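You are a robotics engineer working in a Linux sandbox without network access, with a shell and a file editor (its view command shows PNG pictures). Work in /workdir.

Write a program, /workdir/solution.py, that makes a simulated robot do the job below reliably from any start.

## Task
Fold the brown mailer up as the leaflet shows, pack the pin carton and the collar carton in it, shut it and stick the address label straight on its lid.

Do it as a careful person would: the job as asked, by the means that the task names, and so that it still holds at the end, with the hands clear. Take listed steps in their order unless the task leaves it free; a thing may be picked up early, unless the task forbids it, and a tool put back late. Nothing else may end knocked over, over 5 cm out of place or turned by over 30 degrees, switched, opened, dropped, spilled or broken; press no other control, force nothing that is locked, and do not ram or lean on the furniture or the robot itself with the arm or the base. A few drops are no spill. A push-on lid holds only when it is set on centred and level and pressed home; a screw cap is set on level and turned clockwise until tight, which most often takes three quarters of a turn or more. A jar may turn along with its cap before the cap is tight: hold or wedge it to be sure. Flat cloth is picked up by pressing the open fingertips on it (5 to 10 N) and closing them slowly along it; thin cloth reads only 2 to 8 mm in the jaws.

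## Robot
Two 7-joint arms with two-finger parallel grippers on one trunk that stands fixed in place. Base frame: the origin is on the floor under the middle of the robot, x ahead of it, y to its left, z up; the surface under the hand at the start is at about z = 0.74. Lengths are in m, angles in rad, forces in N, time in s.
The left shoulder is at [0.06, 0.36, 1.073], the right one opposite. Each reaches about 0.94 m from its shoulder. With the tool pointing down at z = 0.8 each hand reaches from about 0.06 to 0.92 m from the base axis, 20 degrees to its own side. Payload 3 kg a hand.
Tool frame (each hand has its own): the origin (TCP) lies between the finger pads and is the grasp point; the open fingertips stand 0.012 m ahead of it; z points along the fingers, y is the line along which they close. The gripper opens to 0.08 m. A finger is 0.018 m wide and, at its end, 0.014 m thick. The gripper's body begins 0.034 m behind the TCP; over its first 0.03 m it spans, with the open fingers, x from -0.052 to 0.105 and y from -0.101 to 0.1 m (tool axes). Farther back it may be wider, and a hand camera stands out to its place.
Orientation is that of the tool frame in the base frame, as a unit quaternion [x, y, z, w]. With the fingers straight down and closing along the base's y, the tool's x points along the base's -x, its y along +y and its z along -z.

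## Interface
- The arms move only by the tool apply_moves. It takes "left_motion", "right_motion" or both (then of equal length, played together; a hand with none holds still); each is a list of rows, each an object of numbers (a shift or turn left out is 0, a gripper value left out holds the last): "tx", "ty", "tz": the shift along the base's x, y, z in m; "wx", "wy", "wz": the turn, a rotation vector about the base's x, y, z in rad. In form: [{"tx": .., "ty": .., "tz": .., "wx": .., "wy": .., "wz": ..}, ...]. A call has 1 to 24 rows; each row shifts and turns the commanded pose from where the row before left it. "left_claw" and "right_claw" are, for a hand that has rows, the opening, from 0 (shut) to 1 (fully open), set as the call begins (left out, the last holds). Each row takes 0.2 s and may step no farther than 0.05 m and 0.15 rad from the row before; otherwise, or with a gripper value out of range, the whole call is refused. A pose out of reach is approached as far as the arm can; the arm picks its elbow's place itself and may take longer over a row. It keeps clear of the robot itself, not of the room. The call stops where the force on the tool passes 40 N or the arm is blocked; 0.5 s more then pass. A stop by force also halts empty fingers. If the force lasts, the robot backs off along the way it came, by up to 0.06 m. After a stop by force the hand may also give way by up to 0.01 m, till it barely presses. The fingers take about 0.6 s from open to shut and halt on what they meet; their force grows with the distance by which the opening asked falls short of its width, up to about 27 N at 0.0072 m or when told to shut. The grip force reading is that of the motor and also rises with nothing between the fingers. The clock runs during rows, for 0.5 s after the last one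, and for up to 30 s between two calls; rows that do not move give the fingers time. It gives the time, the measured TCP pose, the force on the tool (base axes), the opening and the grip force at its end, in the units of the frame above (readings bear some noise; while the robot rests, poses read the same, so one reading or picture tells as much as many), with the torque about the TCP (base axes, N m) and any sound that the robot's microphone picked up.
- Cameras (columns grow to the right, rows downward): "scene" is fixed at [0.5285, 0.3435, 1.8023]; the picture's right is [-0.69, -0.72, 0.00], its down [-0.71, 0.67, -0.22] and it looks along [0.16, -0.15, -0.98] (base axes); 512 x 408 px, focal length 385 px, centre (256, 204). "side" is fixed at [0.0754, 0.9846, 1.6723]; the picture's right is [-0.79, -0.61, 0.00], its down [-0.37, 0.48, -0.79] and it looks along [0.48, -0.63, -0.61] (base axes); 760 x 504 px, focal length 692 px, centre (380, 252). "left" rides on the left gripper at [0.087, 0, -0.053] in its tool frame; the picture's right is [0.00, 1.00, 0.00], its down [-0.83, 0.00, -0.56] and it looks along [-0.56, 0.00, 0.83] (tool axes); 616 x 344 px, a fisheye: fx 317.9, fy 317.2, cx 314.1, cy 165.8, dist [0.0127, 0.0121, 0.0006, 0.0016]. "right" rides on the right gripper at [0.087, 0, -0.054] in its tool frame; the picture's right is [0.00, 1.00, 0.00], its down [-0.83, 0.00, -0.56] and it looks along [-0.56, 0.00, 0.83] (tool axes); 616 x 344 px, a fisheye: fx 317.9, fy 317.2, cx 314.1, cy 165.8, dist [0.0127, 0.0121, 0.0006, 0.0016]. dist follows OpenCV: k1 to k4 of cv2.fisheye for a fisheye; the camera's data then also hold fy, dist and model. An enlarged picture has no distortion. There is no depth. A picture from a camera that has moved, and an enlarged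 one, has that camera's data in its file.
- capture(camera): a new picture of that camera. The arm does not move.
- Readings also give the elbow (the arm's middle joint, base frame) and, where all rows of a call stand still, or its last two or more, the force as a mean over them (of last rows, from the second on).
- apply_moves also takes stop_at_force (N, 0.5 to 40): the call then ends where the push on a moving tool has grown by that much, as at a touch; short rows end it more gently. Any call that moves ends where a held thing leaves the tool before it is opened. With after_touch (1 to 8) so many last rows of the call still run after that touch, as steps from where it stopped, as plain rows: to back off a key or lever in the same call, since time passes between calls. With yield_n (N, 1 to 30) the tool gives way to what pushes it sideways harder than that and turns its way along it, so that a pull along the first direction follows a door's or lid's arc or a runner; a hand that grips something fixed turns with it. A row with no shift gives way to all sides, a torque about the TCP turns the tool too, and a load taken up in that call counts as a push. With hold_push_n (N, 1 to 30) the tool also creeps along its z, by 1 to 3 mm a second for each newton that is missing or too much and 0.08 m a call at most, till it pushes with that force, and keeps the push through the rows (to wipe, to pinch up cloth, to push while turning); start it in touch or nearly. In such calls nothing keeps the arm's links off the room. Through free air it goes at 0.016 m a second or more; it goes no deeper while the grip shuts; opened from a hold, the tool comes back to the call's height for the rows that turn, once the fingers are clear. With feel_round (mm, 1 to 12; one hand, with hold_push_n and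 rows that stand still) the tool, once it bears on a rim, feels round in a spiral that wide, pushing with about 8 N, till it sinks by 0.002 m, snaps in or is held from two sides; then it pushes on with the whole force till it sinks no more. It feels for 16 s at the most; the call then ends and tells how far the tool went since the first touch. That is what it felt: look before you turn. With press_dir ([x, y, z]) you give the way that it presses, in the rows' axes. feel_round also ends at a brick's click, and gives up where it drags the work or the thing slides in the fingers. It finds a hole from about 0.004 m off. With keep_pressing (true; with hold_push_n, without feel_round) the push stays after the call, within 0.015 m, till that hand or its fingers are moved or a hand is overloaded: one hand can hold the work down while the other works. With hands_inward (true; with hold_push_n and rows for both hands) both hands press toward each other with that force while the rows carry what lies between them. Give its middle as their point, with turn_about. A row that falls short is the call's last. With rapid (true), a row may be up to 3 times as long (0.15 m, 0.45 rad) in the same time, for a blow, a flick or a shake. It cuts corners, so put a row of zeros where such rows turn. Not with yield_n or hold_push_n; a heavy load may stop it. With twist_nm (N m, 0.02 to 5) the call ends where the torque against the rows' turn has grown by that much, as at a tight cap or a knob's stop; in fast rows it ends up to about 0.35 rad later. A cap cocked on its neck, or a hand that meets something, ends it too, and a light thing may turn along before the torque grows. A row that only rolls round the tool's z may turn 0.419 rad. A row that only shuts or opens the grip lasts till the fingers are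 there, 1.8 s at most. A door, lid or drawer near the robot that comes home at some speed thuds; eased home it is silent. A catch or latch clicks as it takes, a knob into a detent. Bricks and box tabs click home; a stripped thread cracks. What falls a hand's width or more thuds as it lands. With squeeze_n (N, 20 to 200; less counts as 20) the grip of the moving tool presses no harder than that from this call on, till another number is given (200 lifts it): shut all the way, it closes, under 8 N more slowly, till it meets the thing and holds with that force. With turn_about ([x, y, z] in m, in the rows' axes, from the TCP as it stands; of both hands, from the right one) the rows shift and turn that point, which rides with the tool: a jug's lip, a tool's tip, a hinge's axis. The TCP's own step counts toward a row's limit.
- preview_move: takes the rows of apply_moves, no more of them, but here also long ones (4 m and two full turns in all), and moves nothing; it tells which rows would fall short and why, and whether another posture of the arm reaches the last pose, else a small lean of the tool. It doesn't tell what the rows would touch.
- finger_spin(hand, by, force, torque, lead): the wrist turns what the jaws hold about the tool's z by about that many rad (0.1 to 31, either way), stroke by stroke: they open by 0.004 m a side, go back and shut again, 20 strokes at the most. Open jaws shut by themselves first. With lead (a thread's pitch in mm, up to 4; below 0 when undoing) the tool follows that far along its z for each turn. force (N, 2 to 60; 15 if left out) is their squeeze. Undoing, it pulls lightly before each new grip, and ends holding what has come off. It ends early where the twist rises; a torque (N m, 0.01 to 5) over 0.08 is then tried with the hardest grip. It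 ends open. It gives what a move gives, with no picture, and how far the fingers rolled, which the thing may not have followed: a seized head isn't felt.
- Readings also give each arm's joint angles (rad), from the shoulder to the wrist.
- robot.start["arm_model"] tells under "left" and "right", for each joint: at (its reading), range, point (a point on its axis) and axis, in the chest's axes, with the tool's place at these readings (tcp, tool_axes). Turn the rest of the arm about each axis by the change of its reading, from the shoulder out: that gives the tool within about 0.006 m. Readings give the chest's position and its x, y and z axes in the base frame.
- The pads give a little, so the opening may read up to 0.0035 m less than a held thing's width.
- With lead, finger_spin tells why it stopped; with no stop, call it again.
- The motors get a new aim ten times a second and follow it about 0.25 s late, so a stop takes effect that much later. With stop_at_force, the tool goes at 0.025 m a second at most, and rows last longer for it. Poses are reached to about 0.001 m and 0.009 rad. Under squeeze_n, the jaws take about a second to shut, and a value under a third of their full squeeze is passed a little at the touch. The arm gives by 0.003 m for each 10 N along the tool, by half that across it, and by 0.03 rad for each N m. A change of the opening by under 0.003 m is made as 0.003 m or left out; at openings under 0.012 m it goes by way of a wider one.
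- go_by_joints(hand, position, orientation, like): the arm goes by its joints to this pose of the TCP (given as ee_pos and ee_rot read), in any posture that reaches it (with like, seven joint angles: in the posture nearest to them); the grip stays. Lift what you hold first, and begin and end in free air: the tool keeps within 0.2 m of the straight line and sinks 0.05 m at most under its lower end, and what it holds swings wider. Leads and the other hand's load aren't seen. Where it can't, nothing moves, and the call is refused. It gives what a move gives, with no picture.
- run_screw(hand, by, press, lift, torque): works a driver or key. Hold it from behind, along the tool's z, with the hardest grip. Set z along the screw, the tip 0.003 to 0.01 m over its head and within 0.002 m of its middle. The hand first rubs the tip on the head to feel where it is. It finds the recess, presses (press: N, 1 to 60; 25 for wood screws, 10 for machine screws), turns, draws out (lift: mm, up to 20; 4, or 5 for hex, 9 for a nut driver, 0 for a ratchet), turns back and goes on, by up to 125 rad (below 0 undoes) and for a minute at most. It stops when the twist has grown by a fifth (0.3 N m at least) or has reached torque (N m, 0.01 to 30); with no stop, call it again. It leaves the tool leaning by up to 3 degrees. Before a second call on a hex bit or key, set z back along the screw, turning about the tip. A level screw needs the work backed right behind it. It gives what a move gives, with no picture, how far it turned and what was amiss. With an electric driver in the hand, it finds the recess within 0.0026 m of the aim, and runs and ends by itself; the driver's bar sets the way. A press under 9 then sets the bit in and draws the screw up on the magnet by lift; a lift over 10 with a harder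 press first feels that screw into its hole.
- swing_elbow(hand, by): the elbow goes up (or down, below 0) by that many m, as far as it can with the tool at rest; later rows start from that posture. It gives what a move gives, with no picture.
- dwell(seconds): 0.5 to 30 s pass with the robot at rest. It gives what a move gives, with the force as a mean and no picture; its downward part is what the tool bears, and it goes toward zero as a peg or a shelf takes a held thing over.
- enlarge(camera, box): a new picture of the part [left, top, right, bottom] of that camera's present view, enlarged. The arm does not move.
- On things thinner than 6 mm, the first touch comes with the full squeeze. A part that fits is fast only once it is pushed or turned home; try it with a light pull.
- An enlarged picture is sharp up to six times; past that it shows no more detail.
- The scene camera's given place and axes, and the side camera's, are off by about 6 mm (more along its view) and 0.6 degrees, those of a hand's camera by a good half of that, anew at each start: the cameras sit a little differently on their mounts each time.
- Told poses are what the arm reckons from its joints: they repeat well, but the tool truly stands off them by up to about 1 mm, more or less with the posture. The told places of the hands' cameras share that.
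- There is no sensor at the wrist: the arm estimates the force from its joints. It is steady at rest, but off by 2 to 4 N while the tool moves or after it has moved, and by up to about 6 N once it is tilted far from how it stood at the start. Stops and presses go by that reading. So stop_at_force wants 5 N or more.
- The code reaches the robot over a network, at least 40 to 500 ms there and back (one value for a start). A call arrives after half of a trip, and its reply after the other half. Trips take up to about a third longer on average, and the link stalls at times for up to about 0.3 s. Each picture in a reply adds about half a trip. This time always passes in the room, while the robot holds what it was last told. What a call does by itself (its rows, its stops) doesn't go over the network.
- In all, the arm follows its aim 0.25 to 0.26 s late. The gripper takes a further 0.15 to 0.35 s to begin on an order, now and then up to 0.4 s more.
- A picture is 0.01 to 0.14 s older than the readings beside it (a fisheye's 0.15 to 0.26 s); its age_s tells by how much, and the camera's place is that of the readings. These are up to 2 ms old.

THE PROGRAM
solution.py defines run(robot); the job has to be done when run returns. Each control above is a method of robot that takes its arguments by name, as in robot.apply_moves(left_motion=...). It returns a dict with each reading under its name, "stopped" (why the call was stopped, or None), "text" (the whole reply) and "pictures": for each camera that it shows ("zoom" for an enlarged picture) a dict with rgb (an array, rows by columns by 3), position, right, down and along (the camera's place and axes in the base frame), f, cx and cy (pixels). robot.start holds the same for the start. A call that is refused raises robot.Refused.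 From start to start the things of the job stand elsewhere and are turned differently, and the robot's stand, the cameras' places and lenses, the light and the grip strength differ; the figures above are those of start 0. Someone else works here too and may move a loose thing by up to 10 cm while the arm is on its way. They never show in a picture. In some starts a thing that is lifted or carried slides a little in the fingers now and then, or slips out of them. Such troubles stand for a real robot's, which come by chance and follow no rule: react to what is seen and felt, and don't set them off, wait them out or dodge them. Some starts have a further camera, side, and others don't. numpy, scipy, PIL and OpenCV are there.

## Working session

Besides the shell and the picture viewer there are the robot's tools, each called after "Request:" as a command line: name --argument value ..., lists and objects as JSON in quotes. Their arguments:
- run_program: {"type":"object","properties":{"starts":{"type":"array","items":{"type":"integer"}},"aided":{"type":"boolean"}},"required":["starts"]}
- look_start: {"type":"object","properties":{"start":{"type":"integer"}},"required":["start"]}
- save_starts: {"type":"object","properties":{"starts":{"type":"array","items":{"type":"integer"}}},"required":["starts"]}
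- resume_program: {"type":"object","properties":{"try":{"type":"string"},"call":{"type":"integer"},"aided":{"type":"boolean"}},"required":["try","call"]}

Start 0 reads:
time: 0.0
left_ee_pos: [0.5226, 0.3879, 0.9889]
left_ee_rot: [-0.001, 1.0, 0.0, 0.0]
left_contact_force: [0.0, 0.0, 0.0]
left_ft_torque: [0.0, 0.0, 0.0]
left_grip_width: 0.08
left_grasp_force: 0.1
left_joint angles: [-0.082, -0.138, 0.021, 2.459, 0.005, 0.82, -0.061]
left_elbow: [0.098, 0.361, 1.397]
right_ee_pos: [0.481, -0.0653, 0.9993]
right_ee_rot: [0.0, 1.0, 0.0, 0.0]
right_contact_force: [0.0, 0.0, 0.0]
right_ft_torque: [0.0, 0.0, 0.0]
right_grip_width: 0.08
right_grasp_force: 0.1
right_joint angles: [0.534, -0.012, 0.075, 2.281, 0.002, 0.873, 0.611]
right_elbow: [0.1241, -0.315, 1.39]
chest position: [-0.0001, 0.0002, 1.0731]
chest axes: [[1.0, 0.0004, 0.0], [-0.0004, 1.0, 0.0], [0.0, 0.0, 1.0]]
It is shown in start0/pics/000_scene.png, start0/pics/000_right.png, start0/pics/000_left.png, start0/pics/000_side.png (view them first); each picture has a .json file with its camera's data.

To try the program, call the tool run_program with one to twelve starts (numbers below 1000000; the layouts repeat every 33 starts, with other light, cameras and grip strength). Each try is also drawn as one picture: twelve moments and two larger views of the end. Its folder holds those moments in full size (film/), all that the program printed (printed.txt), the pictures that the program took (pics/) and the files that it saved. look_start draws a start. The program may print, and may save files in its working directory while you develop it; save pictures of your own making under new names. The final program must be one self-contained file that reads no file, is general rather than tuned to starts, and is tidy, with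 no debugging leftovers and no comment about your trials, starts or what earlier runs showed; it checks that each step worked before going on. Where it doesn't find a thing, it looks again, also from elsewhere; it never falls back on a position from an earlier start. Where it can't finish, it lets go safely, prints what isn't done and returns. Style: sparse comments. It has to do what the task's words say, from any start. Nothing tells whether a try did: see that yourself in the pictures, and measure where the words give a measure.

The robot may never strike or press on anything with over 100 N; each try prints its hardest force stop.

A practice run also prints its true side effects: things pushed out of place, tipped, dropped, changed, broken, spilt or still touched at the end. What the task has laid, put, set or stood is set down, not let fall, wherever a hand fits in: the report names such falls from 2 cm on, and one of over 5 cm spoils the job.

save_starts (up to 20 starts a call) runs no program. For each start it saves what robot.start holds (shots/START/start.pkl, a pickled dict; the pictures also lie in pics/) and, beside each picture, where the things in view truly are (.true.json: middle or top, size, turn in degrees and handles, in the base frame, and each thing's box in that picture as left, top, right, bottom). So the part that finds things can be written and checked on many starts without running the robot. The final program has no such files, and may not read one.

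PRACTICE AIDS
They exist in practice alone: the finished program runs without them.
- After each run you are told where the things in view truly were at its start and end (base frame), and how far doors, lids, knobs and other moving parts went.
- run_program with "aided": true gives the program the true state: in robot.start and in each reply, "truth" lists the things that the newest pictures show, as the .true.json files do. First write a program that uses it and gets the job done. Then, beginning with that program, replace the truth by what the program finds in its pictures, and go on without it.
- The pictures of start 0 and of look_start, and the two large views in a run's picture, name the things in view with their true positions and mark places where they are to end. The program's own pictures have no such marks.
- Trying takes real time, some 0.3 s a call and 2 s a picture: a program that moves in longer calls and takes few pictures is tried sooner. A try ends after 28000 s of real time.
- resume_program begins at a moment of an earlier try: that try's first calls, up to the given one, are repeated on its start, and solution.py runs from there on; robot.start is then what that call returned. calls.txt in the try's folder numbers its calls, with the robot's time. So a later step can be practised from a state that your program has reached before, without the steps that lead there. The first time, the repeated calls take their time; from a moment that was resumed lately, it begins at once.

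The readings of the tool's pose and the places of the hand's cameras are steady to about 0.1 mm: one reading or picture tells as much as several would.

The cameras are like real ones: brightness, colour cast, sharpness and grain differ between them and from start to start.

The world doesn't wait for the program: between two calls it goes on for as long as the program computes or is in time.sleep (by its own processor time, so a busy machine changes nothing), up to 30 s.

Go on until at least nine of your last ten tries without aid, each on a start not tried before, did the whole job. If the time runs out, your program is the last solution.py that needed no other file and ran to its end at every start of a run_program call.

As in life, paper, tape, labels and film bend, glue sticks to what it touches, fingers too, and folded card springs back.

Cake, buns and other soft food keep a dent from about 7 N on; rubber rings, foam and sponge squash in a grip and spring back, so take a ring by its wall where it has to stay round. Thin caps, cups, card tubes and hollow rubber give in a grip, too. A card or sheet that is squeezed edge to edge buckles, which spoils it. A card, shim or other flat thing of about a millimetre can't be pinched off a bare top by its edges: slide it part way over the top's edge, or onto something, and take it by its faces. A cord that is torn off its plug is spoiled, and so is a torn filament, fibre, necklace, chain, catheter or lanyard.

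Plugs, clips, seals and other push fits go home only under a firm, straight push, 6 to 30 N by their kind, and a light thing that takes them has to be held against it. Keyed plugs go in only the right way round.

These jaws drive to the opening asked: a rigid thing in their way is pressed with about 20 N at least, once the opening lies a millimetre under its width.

```bash
cd /workdir && ls -laR . | head -50 && cat start0/pics/*.json && python3 -c "import numpy, scipy, cv2, PIL, sys; print(sys.version, numpy.__version__, scipy.__version__, cv2.__version__, PIL.__version__)"; nproc; free -g
```

```text
.:
total 16
drwxr-xr-x  4 agent agent 4096 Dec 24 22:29 .
drwxr-xr-x 22 root  root  4096 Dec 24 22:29 ..
drwxr-xr-x  2 agent agent 4096 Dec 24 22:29 pics
drwxr-xr-x  3 agent agent 4096 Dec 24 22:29 start0

./pics:
total 8
drwxr-xr-x 2 agent agent 4096 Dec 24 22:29 .
drwxr-xr-x 4 agent agent 4096 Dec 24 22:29 ..

./start0:
total 12
drwxr-xr-x 3 agent agent 4096 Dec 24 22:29 .
drwxr-xr-x 4 agent agent 4096 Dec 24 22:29 ..
drwxr-xr-x 2 agent agent 4096 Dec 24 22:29 pics

./start0/pics:
total 1548
drwxr-xr-x 2 agent agent   4096 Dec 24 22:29 .
drwxr-xr-x 3 agent agent   4096 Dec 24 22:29 ..
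-rw-r--r-- 1 agent agent    270 Jan  1  1970 000_left.json
-rw-r--r-- 1 agent agent 316072 Jan  1  1970 000_left.png
-rw-r--r-- 1 agent agent    271 Jan  1  1970 000_right.json
-rw-r--r-- 1 agent agent 311332 Jan  1  1970 000_right.png
-rw-r--r-- 1 agent agent    199 Jan  1  1970 000_scene.json
-rw-r--r-- 1 agent agent 334073 Jan  1  1970 000_scene.png
-rw-r--r-- 1 agent agent    198 Jan  1  1970 000_side.json
-rw-r--r-- 1 agent agent 587440 Jan  1  1970 000_side.png
{"position": [0.4358, 0.3878, 1.0425], "right": [-0.0019, 1.0, 0.0008], "down": [0.8269, 0.0012, 0.5623], "along": [0.5623, 0.0017, -0.8269], "f": 317.9, "cx": 314.1, "cy": 165.8, "fy": 317.2, "dist": [0.0127, 0.0121, 0.0006, 0.0016], "model": "fisheye", "age_s": 0.175}{"position": [0.3945, -0.0659, 1.0528], "right": [0.0006, 1.0, 0.0014], "down": [0.8265, -0.0013, 0.5629], "along": [0.5629, 0.0008, -0.8265], "f": 317.9, "cx": 314.1, "cy": 165.8, "fy": 317.2, "dist": [0.0127, 0.0121, 0.0006, 0.0016], "model": "fisheye", "age_s": 0.172}{"position": [0.5285, 0.3435, 1.8023], "right": [-0.6895, -0.7243, 0.0], "down": [-0.7067, 0.6728, -0.2187], "along": [0.1584, -0.1508, -0.9758], "f": 385.3, "cx": 256.0, "cy": 204.0, "age_s": 0.033}{"position": [0.0754, 0.9846, 1.6723], "right": [-0.7923, -0.6101, 0.0], "down": [-0.3734, 0.485, -0.7908], "along": [0.4825, -0.6266, -0.6121], "f": 692.4, "cx": 380.0, "cy": 252.0, "age_s": 0.023}3.13.15 (main, Aug  5 2026, 12:25:43) [GCC 15.3.0] 2.3.5 1.16.1 4.12.0 12.3.0
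2
               total        used        free      shared  buff/cache   available
Mem:               3           0           3           0           0           3
Swap:              0           0           0
```

View /workdir/start0/pics/000_scene.png

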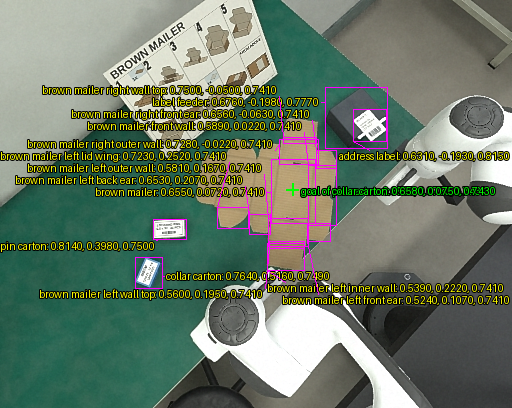

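View /workdir/start0/pics/000_side.png

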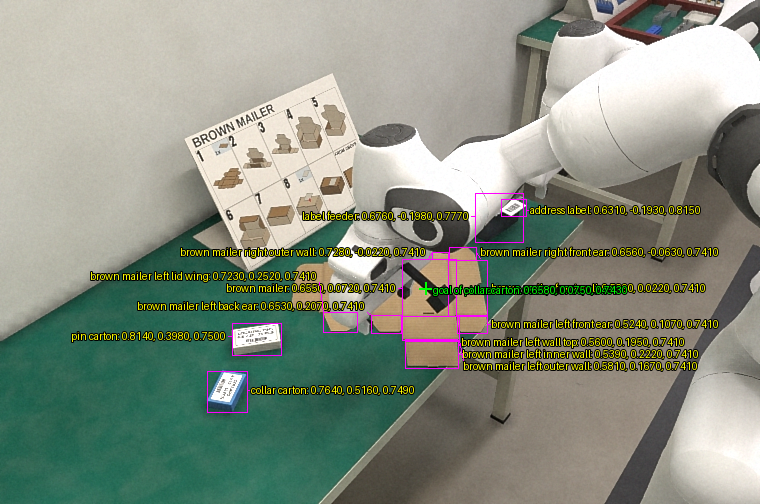

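View /workdir/start0/pics/000_left.png

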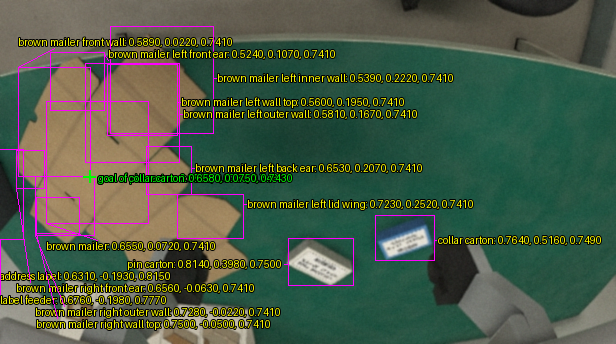

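View /workdir/start0/pics/000_right.png

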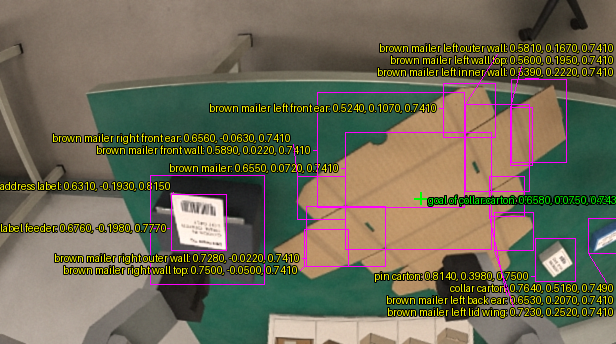

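Request:
save_starts --starts '[0,1,2,3,4,5,6,7,8,9,10,11,12,13,14,15,16,17,18,19]'

```text
shots/0: start.pkl, pics/000_scene.true.json, pics/000_right.true.json, pics/000_left.true.json, pics/000_side.true.json
shots/1: start.pkl, pics/000_scene.true.json, pics/000_right.true.json, pics/000_left.true.json, pics/000_side.true.json
shots/2: start.pkl, pics/000_scene.true.json, pics/000_right.true.json, pics/000_left.true.json, pics/000_side.true.json
shots/3: start.pkl, pics/000_scene.true.json, pics/000_right.true.json, pics/000_left.true.json, pics/000_side.true.json
shots/4: start.pkl, pics/000_scene.true.json, pics/000_right.true.json, pics/000_left.true.json, pics/000_side.true.json
shots/5: start.pkl, pics/000_scene.true.json, pics/000_right.true.json, pics/000_left.true.json, pics/000_side.true.json
shots/6: start.pkl, pics/000_scene.true.json, pics/000_right.true.json, pics/000_left.true.json, pics/000_side.true.json
shots/7: start.pkl, pics/000_scene.true.json, pics/000_right.true.json, pics/000_left.true.json, pics/000_side.true.json
shots/8: start.pkl, pics/000_scene.true.json, pics/000_right.true.json, pics/000_left.true.json, pics/000_side.true.json
shots/9: start.pkl, pics/000_scene.true.json, pics/000_right.true.json, pics/000_left.true.json, pics/000_side.true.json
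shots/10: start.pkl, pics/000_scene.true.json, pics/000_right.true.json, pics/000_left.true.json, pics/000_side.true.json
shots/11: start.pkl, pics/000_scene.true.json, pics/000_right.true.json, pics/000_left.true.json, pics/000_side.true.json
shots/12: start.pkl, pics/000_scene.true.json, pics/000_right.true.json, pics/000_left.true.json, pics/000_side.true.json
shots/13: start.pkl, pics/000_scene.true.json, pics/000_right.true.json, pics/000_left.true.json, pics/000_side.true.json
shots/14: start.pkl, pics/000_scene.true.json, pics/000_right.true.json, pics/000_left.true.json, pics/000_side.true.json
shots/15: start.pkl, pics/000_scene.true.json, pics/000_right.true.json, pics/000_left.true.json, pics/000_side.true.json
shots/16: start.pkl, pics/000_scene.true.json, pics/000_right.true.json, pics/000_left.true.json, pics/000_side.true.json
shots/17: start.pkl, pics/000_scene.true.json, pics/000_right.true.json, pics/000_left.true.json, pics/000_side.true.json
shots/18: start.pkl, pics/000_scene.true.json, pics/000_right.true.json, pics/000_left.true.json, pics/000_side.true.json
shots/19: start.pkl, pics/000_scene.true.json, pics/000_right.true.json, pics/000_left.true.json, pics/000_side.true.json
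```

```bash
cd /workdir && ls shots/0/pics; cat shots/0/pics/000_scene.true.json; echo; python3 -c "
import pickle
s=pickle.load(open('shots/0/start.pkl','rb'))
for k,v in s.items():
    if k=='pictures':
        for c,p in v.items(): print(c,{a:(b.shape if hasattr(b,'shape') else b) for a,b in p.items()})
    else: print(k,':',v)
"
```

```text
000_left.json
000_left.png
000_left.true.json
000_right.json
000_right.png
000_right.true.json
000_scene.json
000_scene.png
000_scene.true.json
000_side.json
000_side.png
000_side.true.json
{"time_s": 0.0, "things": [{"name": "brown mailer", "centre": [0.655, 0.072, 0.741], "size": [0.176, 0.103, 0.003], "yaw": -52.0, "tilt": 0, "foot_top_z": [0.74, 0.743], "box": [271, 159, 315, 223]}, {"name": "pin carton", "centre": [0.814, 0.398, 0.75], "size": [0.086, 0.048, 0.02], "yaw": -130.0, "tilt": 0, "foot_top_z": [0.74, 0.76], "box": [153, 219, 186, 239]}, {"name": "brown mailer inside", "top": [0.658, 0.075, 0.743], "size": [0.132, 0.076], "yaw": -52.0}, {"name": "collar carton", "centre": [0.764, 0.516, 0.749], "size": [0.07, 0.044, 0.019], "yaw": 116.0, "tilt": 0, "foot_top_z": [0.74, 0.759], "box": [135, 257, 162, 288]}, {"name": "address label", "centre": [0.631, -0.193, 0.815], "size": [0.056, 0.076, 0.0], "yaw": -97.0, "tilt": 0, "foot_top_z": [0.815, 0.816], "box": [353, 109, 386, 141]}, {"name": "brown mailer front wall", "centre": [0.589, 0.022, 0.741], "moves": "turns", "axis": [-0.61, 0.79, 0.0], "pivot": [0.614, 0.041, 0.741], "now": 0.0, "shut_open": [90.0, 0.0], "box": [308, 165, 336, 225]}, {"name": "brown mailer left inner wall", "centre": [0.539, 0.222, 0.741], "handles": [[0.524, 0.24, 0.741]], "moves": "turns", "axis": [0.79, 0.61, 0.0], "pivot": [0.558, 0.197, 0.741], "now": -0.0, "shut_open": [90.0, 0.0], "box":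 [267, 243, 304, 270]}, {"name": "brown mailer right front ear", "centre": [0.656, -0.063, 0.741], "handles": [[0.67, -0.074, 0.741]], "moves": "turns", "axis": [-0.79, -0.61, 0.0], "pivot": [0.641, -0.046, 0.741], "now": -0.0, "shut_open": [90.0, 0.0], "box": [316, 150, 336, 168]}, {"name": "brown mailer left front ear", "centre": [0.524, 0.107, 0.741], "handles": [[0.517, 0.123, 0.741]], "moves": "turns", "axis": [0.79, 0.61, 0.0], "pivot": [0.536, 0.088, 0.741], "now": -0.0, "shut_open": [90.0, 0.0], "box": [307, 223, 330, 241]}, {"name": "brown mailer left wall top", "centre": [0.56, 0.195, 0.741], "moves": "turns", "axis": [0.79, 0.61, 0.0], "pivot": [0.562, 0.192, 0.741], "now": -0.0, "shut_open": [90.0, 0.0], "box": [269, 241, 304, 248]}, {"name": "label feeder", "centre": [0.676, -0.198, 0.777], "size": [0.12, 0.118, 0.075], "yaw": -97.0, "tilt": 0, "foot_top_z": [0.74, 0.815], "box": [325, 87, 387, 148]}, {"name": "brown mailer left back ear", "centre": [0.653, 0.207, 0.741], "handles": [[0.64, 0.218, 0.741]], "moves": "turns", "axis": [0.79, 0.61, 0.0], "pivot": [0.669, 0.191, 0.741], "now": 0.0, "shut_open": [90.0, 0.0], "box": [249, 214, 270, 234]}, {"name": "brown mailer left outer wall", "centre": [0.581, 0.167, 0.741], "moves": "turns", "axis": [0.79, 0.61, 0.0], "pivot": [0.601, 0.142, 0.741], "now": -0.0, "shut_open": [90.0, 0.0], "box": [268, 218, 308, 246]}, {"name": "brown mailer left lid wing", "centre": [0.723, 0.252, 0.741], "handles": [[0.717, 0.276, 0.741]], "moves": "turns", "axis": [0.79, 0.61, 0.0], "pivot": [0.736, 0.233, 0.741], "now": 0.0, "shut_open": [90.0, 0.0], "box": [217, 207, 248, 228]}, {"name": "brown mailer right outer wall", "centre": [0.728, -0.022, 0.741], "moves": "turns", "axis": [-0.79, -0.61, 0.0], "pivot": [0.709, 0.003, 0.741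], "now": -0.0, "shut_open": [90.0, 0.0], "box": [279, 139, 318, 164]}, {"name": "brown mailer right wall top", "centre": [0.75, -0.05, 0.741], "moves": "turns", "axis": [-0.79, -0.61, 0.0], "pivot": [0.748, -0.047, 0.741], "now": -0.0, "shut_open": [90.0, 0.0], "box": [283, 137, 316, 143]}]}
stopped : None
text : time: 0.0
left_ee_pos: [0.5226, 0.3879, 0.9889]
left_ee_rot: [-0.001, 1.0, 0.0, 0.0]
left_contact_force: [0.0, 0.0, 0.0]
left_ft_torque: [0.0, 0.0, 0.0]
left_grip_width: 0.08
left_grasp_force: 0.1
left_joint angles: [-0.082, -0.138, 0.021, 2.459, 0.005, 0.82, -0.061]
left_elbow: [0.098, 0.361, 1.397]
right_ee_pos: [0.481, -0.0653, 0.9993]
right_ee_rot: [0.0, 1.0, 0.0, 0.0]
right_contact_force: [0.0, 0.0, 0.0]
right_ft_torque: [0.0, 0.0, 0.0]
right_grip_width: 0.08
right_grasp_force: 0.1
right_joint angles: [0.534, -0.012, 0.075, 2.281, 0.002, 0.873, 0.611]
right_elbow: [0.1241, -0.315, 1.39]
chest position: [-0.0001, 0.0002, 1.0731]
chest axes: [[1.0, 0.0004, 0.0], [-0.0004, 1.0, 0.0], [0.0, 0.0, 1.0]]
time : 0.0
left_ee_pos : [0.5226, 0.3879, 0.9889]
left_ee_rot : [-0.001, 1.0, 0.0, 0.0]
left_contact_force : [0.0, 0.0, 0.0]
left_ft_torque : [0.0, 0.0, 0.0]
left_grip_width : 0.08
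left_grasp_force : 0.1
left_joint angles : [-0.082, -0.138, 0.021, 2.459, 0.005, 0.82, -0.061]
left_elbow : [0.098, 0.361, 1.397]
right_ee_pos : [0.481, -0.0653, 0.9993]
right_ee_rot : [0.0, 1.0, 0.0, 0.0]
right_contact_force : [0.0, 0.0, 0.0]
right_ft_torque : [0.0, 0.0, 0.0]
right_grip_width : 0.08
right_grasp_force : 0.1
right_joint angles : [0.534, -0.012, 0.075, 2.281, 0.002, 0.873, 0.611]
right_elbow : [0.1241, -0.315, 1.39]
chest position : [-0.0001, 0.0002, 1.0731]
chest axes : [[1.0, 0.0004, 0.0], [-0.0004, 1.0, 0.0], [0.0, 0.0, 1.0]]
scene {'position': (3,), 'right': (3,), 'down': (3,), 'along': (3,), 'f': 385.3, 'cx': 256.0, 'cy': 204.0, 'age_s': 0.033, 'rgb': (408, 512, 3)}
right {'position': (3,), 'right': (3,), 'down': (3,), 'along': (3,), 'f': 317.9, 'cx': 314.1, 'cy': 165.8, 'fy': 317.2, 'dist': (4,), 'model': 'fisheye', 'age_s': 0.172, 'rgb': (344, 616, 3)}
left {'position': (3,), 'right': (3,), 'down': (3,), 'along': (3,), 'f': 317.9, 'cx': 314.1, 'cy': 165.8, 'fy': 317.2, 'dist': (4,), 'model': 'fisheye', 'age_s': 0.175, 'rgb': (344, 616, 3)}
side {'position': (3,), 'right': (3,), 'down': (3,), 'along': (3,), 'f': 692.4, 'cx': 380.0, 'cy': 252.0, 'age_s': 0.023, 'rgb': (504, 760, 3)}
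arm_model : {'left': {'at': [-0.08133, -0.13753, 0.02112, 2.45882, 0.00454, 0.82083, -0.06196], 'range': [[-2.86234, 2.86234], [-1.72788, 1.72788], [-2.86234, 2.86234], [0.10472, 3.03687], [-2.86234, 2.86234], [-0.57596, 3.12414], [-3.64774, 2.07694]], 'point': [[0.06, 0.36, 0.0], [0.06, 0.36, 0.0], [0.0168, 0.3565, 0.313], [0.0984, 0.3614, 0.3243], [0.4349, 0.3823, 0.1228], [0.4349, 0.3823, 0.1228], [0.5226, 0.3878, 0.0158]], 'axis': [[0.0, 0.0, -1.0], [-0.0812, 0.9967, 0.0], [0.1367, 0.0111, -0.9906], [-0.0603, 0.9982, 0.0029], [-0.73, -0.0461, 0.6819], [-0.0634, 0.998, -0.0004], [0.0004, 0.0004, 1.0]], 'slides': [False, False, False, False, False, False, False], 'tcp': [0.5226, 0.3878, -0.0842], 'tool_axes': [[-1.0, -0.0015, 0.0004], [-0.0015, 1.0, -0.0004], [-0.0004, -0.0004, -1.0]]}, 'right': {'at': [0.53477, -0.01239, 0.07557, 2.28167, 0.00122, 0.87214, 0.61052], 'range': [[-2.86234, 2.86234], [-1.72788, 1.72788], [-2.86234, 2.86234], [0.10472, 3.03687], [-2.86234, 2.86234], [-0.57596, 3.12414], [-3.64774, 2.07694]], 'point': [[0.06, -0.36, 0.0], [0.06, -0.36, 0.0], [0.0566, -0.362, 0.316], [0.1242, -0.3147, 0.317], [0.4088, -0.1159, 0.1333], [0.4088, -0.1159, 0.1333], [0.481, -0.0656, 0.0263]], 'axis': [[0.0, 0.0, 1.0], [-0.5096, 0.8604, 0.0], [-0.0107, -0.0064, 0.9999], [-0.5731, 0.8195, -0.0009], [0.628, 0.4384, -0.643], [-0.5724, 0.82, 0.0], [0.0002, 0.0002, -1.0]], 'slides': [False, False, False, False, False, False, False], 'tcp': [0.481, -0.0655, -0.0737], 'tool_axes': [[-1.0, 0.0011, -0.0002], [0.0011, 1.0, 0.0002], [0.0002, 0.0002, -1.0]]}}
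```

Request:
save_starts --starts '[20,21,22,23,24,25,26,27,28,29,30,31,32]'

```text
shots/20: start.pkl, pics/000_scene.true.json, pics/000_right.true.json, pics/000_left.true.json, pics/000_side.true.json
shots/21: start.pkl, pics/000_scene.true.json, pics/000_right.true.json, pics/000_left.true.json, pics/000_side.true.json
shots/22: start.pkl, pics/000_scene.true.json, pics/000_right.true.json, pics/000_left.true.json, pics/000_side.true.json
shots/23: start.pkl, pics/000_scene.true.json, pics/000_right.true.json, pics/000_left.true.json, pics/000_side.true.json
shots/24: start.pkl, pics/000_scene.true.json, pics/000_right.true.json, pics/000_left.true.json, pics/000_side.true.json
shots/25: start.pkl, pics/000_scene.true.json, pics/000_right.true.json, pics/000_left.true.json, pics/000_side.true.json
shots/26: start.pkl, pics/000_scene.true.json, pics/000_right.true.json, pics/000_left.true.json, pics/000_side.true.json
shots/27: start.pkl, pics/000_scene.true.json, pics/000_right.true.json, pics/000_left.true.json, pics/000_side.true.json
shots/28: start.pkl, pics/000_scene.true.json, pics/000_right.true.json, pics/000_left.true.json, pics/000_side.true.json
shots/29: start.pkl, pics/000_scene.true.json, pics/000_right.true.json, pics/000_left.true.json, pics/000_side.true.json
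shots/30: start.pkl, pics/000_scene.true.json, pics/000_right.true.json, pics/000_left.true.json, pics/000_side.true.json
shots/31: start.pkl, pics/000_scene.true.json, pics/000_right.true.json, pics/000_left.true.json, pics/000_side.true.json
shots/32: start.pkl, pics/000_scene.true.json, pics/000_right.true.json, pics/000_left.true.json, pics/000_side.true.json
```

```bash
cd /workdir && mkdir -p dev && cat > dev/table.py <<'E'
import json,glob,pickle
for s in range(33):
    T={}
    for f in glob.glob(f'shots/{s}/pics/*.true.json'):
        for t in json.load(open(f))['things']: T[t['name']]=t
    st=pickle.load(open(f'shots/{s}/start.pkl','rb'))
    print(s,list(st['pictures']), 'L',st['left_ee_pos'],'R',st['right_ee_pos'],st['chest position'])
    for n in ['brown mailer','pin carton','collar carton','label feeder','address label']:
        t=T.get(n)
        if t: print('    ',n,t['centre'],t['size'],t['yaw'])
    print('    other',[n for n in T if not n.startswith('brown mailer') and n not in ['pin carton','collar carton','label feeder','address label']])
E
python3 dev/table.py
python3 -c "
from PIL import Image
W=Image.new('RGB',(512*4,408*3))
for k in range(3):
  for i in range(11):
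    W.paste(Image.open(f'shots/{k*11+i}/pics/000_scene.png').resize((512,408)),((i%4)*512,(i//4)*408))
  W.save(f'dev/sheet{k}.png')
"
```

```text
0 ['scene', 'right', 'left', 'side'] L [0.5226, 0.3879, 0.9889] R [0.481, -0.0653, 0.9993] [-0.0001, 0.0002, 1.0731]
     brown mailer [0.655, 0.072, 0.741] [0.176, 0.103, 0.003] -52.0
     pin carton [0.814, 0.398, 0.75] [0.086, 0.048, 0.02] -130.0
     collar carton [0.764, 0.516, 0.749] [0.07, 0.044, 0.019] 116.0
     label feeder [0.676, -0.198, 0.777] [0.12, 0.118, 0.075] -97.0
     address label [0.631, -0.193, 0.815] [0.056, 0.076, 0.0] -97.0
    other []
1 ['scene', 'right', 'left', 'side'] L [0.5319, 0.2756, 1.0677] R [0.5764, -0.1883, 1.0374] [0.0001, 0.0001, 1.0731]
     brown mailer [0.5, -0.035, 0.741] [0.176, 0.103, 0.003] 119.0
     pin carton [0.412, 0.279, 0.75] [0.086, 0.048, 0.02] -164.0
     collar carton [0.696, 0.303, 0.749] [0.07, 0.044, 0.019] -18.0
     label feeder [0.481, -0.369, 0.777] [0.12, 0.118, 0.075] -86.0
     address label [0.436, -0.372, 0.815] [0.056, 0.076, 0.0] -86.0
    other []
2 ['scene', 'right', 'left', 'side'] L [0.4703, 0.4894, 1.0352] R [0.4855, 0.0051, 1.0453] [0.0001, 0.0001, 1.0728]
     brown mailer [0.637, 0.24, 0.741] [0.176, 0.103, 0.003] -171.0
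     pin carton [0.539, 0.488, 0.75] [0.086, 0.048, 0.02] 40.0
     collar carton [0.634, 0.409, 0.749] [0.07, 0.044, 0.019] 93.0
     address label [0.787, -0.199, 0.815] [0.056, 0.076, 0.0] -61.0
    other []
3 ['scene', 'right', 'left', 'side'] L [0.488, 0.3322, 1.0476] R [0.4836, -0.0411, 1.0258] [-0.0001, -0.0, 1.0729]
     brown mailer [0.609, 0.137, 0.741] [0.176, 0.103, 0.003] -115.0
     pin carton [0.682, 0.469, 0.75] [0.086, 0.048, 0.02] -78.0
     collar carton [0.784, 0.421, 0.749] [0.07, 0.044, 0.019] 118.0
     address label [0.71, -0.268, 0.815] [0.056, 0.076, 0.0] -66.0
    other []
4 ['scene', 'right', 'left', 'side'] L [0.4691, 0.2383, 1.0196] R [0.4779, -0.1973, 1.0708] [-0.0001, -0.0002, 1.0732]
     brown mailer [0.617, -0.047, 0.742] [0.176, 0.103, 0.003] 149.0
     pin carton [0.542, 0.286, 0.75] [0.086, 0.048, 0.02] 29.0
     collar carton [0.516, 0.395, 0.749] [0.07, 0.044, 0.019] 51.0
     address label [0.648, -0.369, 0.815] [0.056, 0.076, 0.0] -87.0
    other []
5 ['scene', 'right', 'left', 'side'] L [0.4524, 0.302, 1.0314] R [0.5714, -0.1084, 1.0846] [-0.0, -0.0002, 1.0732]
     brown mailer [0.599, 0.022, 0.741] [0.176, 0.103, 0.003] -107.0
     pin carton [0.521, 0.267, 0.75] [0.086, 0.048, 0.02] 110.0
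     collar carton [0.749, 0.346, 0.749] [0.07, 0.044, 0.019] 139.0
     label feeder [0.659, -0.224, 0.777] [0.12, 0.118, 0.075] -124.0
     address label [0.621, -0.199, 0.815] [0.056, 0.076, 0.0] -124.0
    other []
6 ['scene', 'right', 'left', 'side'] L [0.4508, 0.281, 1.0678] R [0.4077, -0.047, 1.0537] [-0.0001, 0.0001, 1.073]
     brown mailer [0.513, 0.049, 0.741] [0.176, 0.103, 0.003] -108.0
     pin carton [0.611, 0.304, 0.75] [0.086, 0.048, 0.02] -82.0
     collar carton [0.604, 0.448, 0.749] [0.07, 0.044, 0.019] 35.0
     address label [0.675, -0.221, 0.815] [0.056, 0.076, 0.0] -88.0
    other []
7 ['scene', 'right', 'left', 'side'] L [0.5217, 0.3, 1.0016] R [0.6647, -0.1975, 1.0474] [-0.0001, 0.0001, 1.0731]
     brown mailer [0.582, 0.001, 0.741] [0.176, 0.103, 0.003] -99.0
     pin carton [0.525, 0.266, 0.75] [0.086, 0.048, 0.02] 53.0
     collar carton [0.665, 0.375, 0.749] [0.07, 0.044, 0.019] 124.0
     label feeder [0.715, -0.382, 0.777] [0.12, 0.118, 0.075] -100.0
     address label [0.671, -0.374, 0.815] [0.056, 0.076, 0.0] -100.0
    other []
8 ['scene', 'right', 'left', 'side'] L [0.5141, 0.3841, 1.0448] R [0.5252, -0.0353, 1.0622] [-0.0001, 0.0001, 1.0729]
     brown mailer [0.588, 0.051, 0.741] [0.176, 0.103, 0.003] -1.0
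     pin carton [0.532, 0.484, 0.75] [0.086, 0.048, 0.02] -138.0
     collar carton [0.434, 0.456, 0.749] [0.07, 0.044, 0.019] 104.0
     label feeder [0.621, -0.245, 0.777] [0.12, 0.118, 0.075] -90.0
     address label [0.576, -0.245, 0.815] [0.056, 0.076, 0.0] -90.0
    other []
9 ['scene', 'right', 'left', 'side'] L [0.4906, 0.3873, 0.9787] R [0.658, -0.14, 1.0427] [-0.0002, 0.0002, 1.0729]
     brown mailer [0.63, 0.128, 0.741] [0.176, 0.103, 0.003] 94.0
     pin carton [0.581, 0.402, 0.75] [0.086, 0.048, 0.02] -166.0
     collar carton [0.743, 0.406, 0.749] [0.07, 0.044, 0.019] 87.0
     label feeder [0.612, -0.236, 0.777] [0.12, 0.118, 0.075] -79.0
     address label [0.568, -0.244, 0.815] [0.056, 0.076, 0.0] -79.0
    other []
10 ['scene', 'right', 'left', 'side'] L [0.5211, 0.374, 1.0288] R [0.5145, -0.0339, 1.0247] [-0.0001, -0.0, 1.073]
     brown mailer [0.641, 0.169, 0.741] [0.176, 0.103, 0.003] 151.0
     pin carton [0.637, 0.461, 0.75] [0.086, 0.048, 0.02] 51.0
     collar carton [0.741, 0.361, 0.749] [0.07, 0.044, 0.019] 44.0
     address label [0.606, -0.232, 0.815] [0.056, 0.076, 0.0] -91.0
    other []
11 ['scene', 'right', 'left', 'side'] L [0.459, 0.3394, 1.0089] R [0.4074, -0.0518, 1.0814] [-0.0, -0.0, 1.073]
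     brown mailer [0.62, 0.12, 0.741] [0.176, 0.103, 0.003] -124.0
     pin carton [0.6, 0.49, 0.75] [0.086, 0.048, 0.02] 36.0
     collar carton [0.768, 0.419, 0.749] [0.07, 0.044, 0.019] 150.0
     address label [0.78, -0.236, 0.815] [0.056, 0.076, 0.0] -63.0
    other []
12 ['scene', 'right', 'left', 'side'] L [0.5608, 0.3232, 1.0568] R [0.5959, -0.1717, 1.0784] [0.0001, 0.0001, 1.0729]
     brown mailer [0.508, 0.077, 0.741] [0.176, 0.103, 0.003] -73.0
     pin carton [0.564, 0.371, 0.75] [0.086, 0.048, 0.02] -6.0
     collar carton [0.746, 0.293, 0.749] [0.07, 0.044, 0.019] -119.0
     label feeder [0.653, -0.278, 0.777] [0.12, 0.118, 0.075] -98.0
     address label [0.609, -0.272, 0.815] [0.056, 0.076, 0.0] -98.0
    other []
13 ['scene', 'right', 'left', 'side'] L [0.6196, 0.2959, 1.037] R [0.5531, -0.305, 0.9916] [-0.0, 0.0, 1.0729]
     brown mailer [0.531, -0.104, 0.741] [0.176, 0.103, 0.003] -22.0
     pin carton [0.482, 0.311, 0.75] [0.086, 0.048, 0.02] -90.0
     collar carton [0.575, 0.305, 0.749] [0.07, 0.044, 0.019] 40.0
     label feeder [0.515, -0.334, 0.777] [0.12, 0.118, 0.075] -50.0
     address label [0.481, -0.363, 0.815] [0.056, 0.076, 0.0] -50.0
    other []
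14 ['scene', 'right', 'left', 'side'] L [0.3811, 0.415, 0.9892] R [0.4845, 0.0251, 1.0306] [-0.0001, -0.0002, 1.0732]
     brown mailer [0.603, 0.239, 0.741] [0.176, 0.103, 0.003] -73.0
     pin carton [0.76, 0.581, 0.75] [0.086, 0.048, 0.02] 121.0
     collar carton [0.644, 0.453, 0.749] [0.07, 0.044, 0.019] -80.0
     label feeder [0.678, -0.194, 0.777] [0.12, 0.118, 0.075] -95.0
     address label [0.634, -0.19, 0.815] [0.056, 0.076, 0.0] -95.0
    other []
15 ['scene', 'right', 'left', 'side'] L [0.467, 0.3582, 1.0831] R [0.5833, -0.1154, 1.0747] [0.0002, -0.0001, 1.0729]
     brown mailer [0.483, 0.077, 0.741] [0.176, 0.103, 0.003] -62.0
     pin carton [0.494, 0.377, 0.75] [0.086, 0.048, 0.02] 22.0
     collar carton [0.623, 0.404, 0.749] [0.07, 0.044, 0.019] 180.0
     label feeder [0.677, -0.228, 0.777] [0.12, 0.118, 0.075] -76.0
     address label [0.633, -0.239, 0.815] [0.056, 0.076, 0.0] -76.0
    other []
16 ['scene', 'right', 'left', 'side'] L [0.4767, 0.347, 1.0301] R [0.5652, -0.107, 0.9932] [0.0001, -0.0001, 1.073]
     brown mailer [0.489, 0.067, 0.741] [0.176, 0.103, 0.003] -105.0
     pin carton [0.475, 0.474, 0.75] [0.086, 0.048, 0.02] -140.0
     collar carton [0.687, 0.289, 0.749] [0.07, 0.044, 0.019] -47.0
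     label feeder [0.527, -0.203, 0.777] [0.12, 0.118, 0.075] -73.0
     address label [0.484, -0.216, 0.815] [0.056, 0.076, 0.0] -73.0
    other []
17 ['scene', 'right', 'left', 'side'] L [0.5563, 0.3438, 1.0069] R [0.6222, -0.2134, 1.0111] [-0.0001, 0.0002, 1.073]
     brown mailer [0.762, 0.017, 0.741] [0.176, 0.103, 0.003] 79.0
     pin carton [0.678, 0.36, 0.75] [0.086, 0.048, 0.02] 104.0
     collar carton [0.625, 0.223, 0.749] [0.07, 0.044, 0.019] 50.0
     label feeder [0.806, -0.329, 0.777] [0.12, 0.118, 0.075] -83.0
     address label [0.761, -0.335, 0.815] [0.056, 0.076, 0.0] -83.0
    other []
18 ['scene', 'right', 'left', 'side'] L [0.4907, 0.2172, 1.0578] R [0.5584, -0.1799, 1.0511] [-0.0, -0.0001, 1.0731]
     brown mailer [0.581, -0.004, 0.741] [0.176, 0.103, 0.003] -91.0
     pin carton [0.771, 0.396, 0.75] [0.086, 0.048, 0.02] -111.0
     collar carton [0.664, 0.344, 0.749] [0.07, 0.044, 0.019] -103.0
     label feeder [0.705, -0.317, 0.777] [0.12, 0.118, 0.075] -76.0
     address label [0.662, -0.328, 0.815] [0.056, 0.076, 0.0] -76.0
    other []
19 ['scene', 'right', 'left', 'side'] L [0.5144, 0.3747, 1.0671] R [0.4812, -0.0614, 0.9926] [0.0, 0.0, 1.0729]
     brown mailer [0.569, 0.086, 0.741] [0.176, 0.103, 0.003] 167.0
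     pin carton [0.495, 0.419, 0.75] [0.086, 0.048, 0.02] -113.0
     collar carton [0.642, 0.264, 0.749] [0.07, 0.044, 0.019] 175.0
     address label [0.665, -0.298, 0.815] [0.056, 0.076, 0.0] -72.0
    other []
20 ['scene', 'right', 'left', 'side'] L [0.4753, 0.2857, 0.9907] R [0.5344, -0.1228, 0.9771] [-0.0001, -0.0001, 1.0731]
     brown mailer [0.579, 0.04, 0.741] [0.176, 0.103, 0.003] -162.0
     pin carton [0.508, 0.348, 0.75] [0.086, 0.048, 0.02] -19.0
     collar carton [0.666, 0.304, 0.749] [0.07, 0.044, 0.019] 103.0
     label feeder [0.634, -0.327, 0.777] [0.12, 0.118, 0.075] -55.0
     address label [0.598, -0.353, 0.815] [0.056, 0.076, 0.0] -55.0
    other []
21 ['scene', 'right', 'left', 'side'] L [0.6129, 0.3359, 1.0486] R [0.5958, -0.1221, 0.9989] [-0.0001, 0.0001, 1.0731]
     brown mailer [0.561, 0.055, 0.741] [0.176, 0.103, 0.003] -104.0
     pin carton [0.636, 0.404, 0.75] [0.086, 0.048, 0.02] -104.0
     collar carton [0.757, 0.262, 0.749] [0.07, 0.044, 0.019] 137.0
     label feeder [0.688, -0.314, 0.777] [0.12, 0.118, 0.075] -81.0
     address label [0.643, -0.321, 0.815] [0.056, 0.076, 0.0] -81.0
    other []
22 ['scene', 'right', 'left', 'side'] L [0.4905, 0.393, 0.9961] R [0.4092, -0.0352, 1.0643] [-0.0001, 0.0001, 1.073]
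     brown mailer [0.638, 0.187, 0.741] [0.176, 0.103, 0.003] -35.0
     pin carton [0.531, 0.405, 0.75] [0.086, 0.048, 0.02] -151.0
     collar carton [0.796, 0.471, 0.749] [0.07, 0.044, 0.019] -180.0
     label feeder [0.652, -0.144, 0.777] [0.12, 0.118, 0.075] -75.0
     address label [0.608, -0.156, 0.815] [0.056, 0.076, 0.0] -75.0
    other []
23 ['scene', 'right', 'left', 'side'] L [0.5001, 0.261, 1.0346] R [0.5951, -0.2095, 1.0499] [0.0001, -0.0, 1.073]
     brown mailer [0.517, -0.037, 0.741] [0.176, 0.103, 0.003] -132.0
     pin carton [0.448, 0.312, 0.75] [0.086, 0.048, 0.02] -155.0
     collar carton [0.462, 0.183, 0.749] [0.07, 0.044, 0.019] 148.0
     label feeder [0.678, -0.38, 0.777] [0.12, 0.118, 0.075] -115.0
     address label [0.637, -0.361, 0.815] [0.056, 0.076, 0.0] -115.0
    other []
24 ['scene', 'right', 'left', 'side'] L [0.5175, 0.3, 1.0389] R [0.5706, -0.1069, 1.0298] [0.0001, -0.0, 1.0731]
     brown mailer [0.647, 0.074, 0.741] [0.176, 0.103, 0.003] 109.0
     pin carton [0.621, 0.402, 0.75] [0.086, 0.048, 0.02] 172.0
     collar carton [0.479, 0.26, 0.749] [0.07, 0.044, 0.019] -150.0
     label feeder [0.64, -0.231, 0.777] [0.12, 0.118, 0.075] -61.0
     address label [0.601, -0.253, 0.815] [0.056, 0.076, 0.0] -61.0
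    other []
25 ['scene', 'right', 'left', 'side'] L [0.5956, 0.2984, 1.083] R [0.5109, -0.1739, 1.0755] [-0.0001, 0.0, 1.0731]
     brown mailer [0.534, -0.007, 0.741] [0.176, 0.103, 0.003] -75.0
     pin carton [0.581, 0.3, 0.75] [0.086, 0.048, 0.02] 58.0
     collar carton [0.48, 0.336, 0.749] [0.07, 0.044, 0.019] -125.0
     address label [0.731, -0.239, 0.815] [0.056, 0.076, 0.0] -102.0
    other []
26 ['scene', 'right', 'left', 'side'] L [0.5366, 0.2085, 1.0673] R [0.5281, -0.2352, 1.0288] [-0.0, 0.0, 1.073]
     brown mailer [0.586, -0.028, 0.741] [0.176, 0.103, 0.003] 42.0
     pin carton [0.771, 0.272, 0.75] [0.086, 0.048, 0.02] 159.0
     collar carton [0.596, 0.242, 0.749] [0.07, 0.044, 0.019] 73.0
     address label [0.763, -0.416, 0.815] [0.056, 0.076, 0.0] -82.0
    other []
27 ['scene', 'right', 'left', 'side'] L [0.6623, 0.1971, 1.0209] R [0.4993, -0.3543, 1.0063] [0.0, 0.0, 1.073]
     brown mailer [0.539, -0.177, 0.741] [0.176, 0.103, 0.003] -34.0
     pin carton [0.46, 0.176, 0.75] [0.086, 0.048, 0.02] 136.0
     collar carton [0.665, 0.209, 0.749] [0.07, 0.044, 0.019] 32.0
     label feeder [0.682, -0.396, 0.777] [0.12, 0.118, 0.075] -101.0
     address label [0.637, -0.387, 0.815] [0.056, 0.076, 0.0] -101.0
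    other ['leaflet']
28 ['scene', 'right', 'left', 'side'] L [0.4653, 0.2383, 1.0661] R [0.587, -0.1902, 1.0188] [0.0, 0.0, 1.073]
     brown mailer [0.579, -0.011, 0.741] [0.176, 0.103, 0.003] -34.0
     pin carton [0.591, 0.329, 0.75] [0.086, 0.048, 0.02] 95.0
     collar carton [0.555, 0.467, 0.749] [0.07, 0.044, 0.019] 70.0
     label feeder [0.559, -0.253, 0.777] [0.12, 0.118, 0.075] -102.0
     address label [0.515, -0.244, 0.815] [0.056, 0.076, 0.0] -102.0
    other []
29 ['scene', 'right', 'left', 'side'] L [0.4, 0.3574, 0.9802] R [0.4801, -0.0713, 0.9776] [-0.0001, 0.0, 1.073]
     brown mailer [0.549, 0.14, 0.741] [0.176, 0.103, 0.003] 141.0
     pin carton [0.556, 0.499, 0.75] [0.086, 0.048, 0.02] -60.0
     collar carton [0.578, 0.396, 0.749] [0.07, 0.044, 0.019] -171.0
     address label [0.704, -0.22, 0.815] [0.056, 0.076, 0.0] -104.0
    other []
30 ['scene', 'right', 'left', 'side'] L [0.5146, 0.368, 1.0694] R [0.5843, -0.0317, 0.9908] [-0.0001, -0.0001, 1.073]
     brown mailer [0.639, 0.178, 0.741] [0.176, 0.103, 0.003] 124.0
     pin carton [0.568, 0.478, 0.75] [0.086, 0.048, 0.02] -89.0
     collar carton [0.938, 0.34, 0.749] [0.07, 0.044, 0.019] -26.0
     label feeder [0.688, -0.122, 0.777] [0.12, 0.118, 0.075] -74.0
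     address label [0.644, -0.135, 0.815] [0.056, 0.076, 0.0] -74.0
    other []
31 ['scene', 'right', 'left', 'side'] L [0.5012, 0.3136, 1.0626] R [0.5981, -0.1774, 1.0573] [-0.0002, -0.0, 1.0731]
     brown mailer [0.671, 0.037, 0.741] [0.176, 0.103, 0.003] 142.0
     pin carton [0.644, 0.329, 0.75] [0.086, 0.048, 0.02] 32.0
     collar carton [0.752, 0.261, 0.749] [0.07, 0.044, 0.019] -151.0
     label feeder [0.668, -0.352, 0.777] [0.12, 0.118, 0.075] -81.0
     address label [0.624, -0.359, 0.815] [0.056, 0.076, 0.0] -81.0
    other []
32 ['scene', 'right', 'left', 'side'] L [0.5764, 0.3402, 1.0544] R [0.596, -0.1232, 1.0526] [0.0002, 0.0001, 1.0731]
     brown mailer [0.525, 0.106, 0.741] [0.176, 0.103, 0.003] 147.0
     pin carton [0.667, 0.398, 0.75] [0.086, 0.048, 0.02] 56.0
     collar carton [0.465, 0.355, 0.749] [0.07, 0.044, 0.019] 161.0
     label feeder [0.734, -0.331, 0.777] [0.12, 0.118, 0.075] -60.0
     address label [0.695, -0.353, 0.815] [0.056, 0.076, 0.0] -60.0
    other []
```

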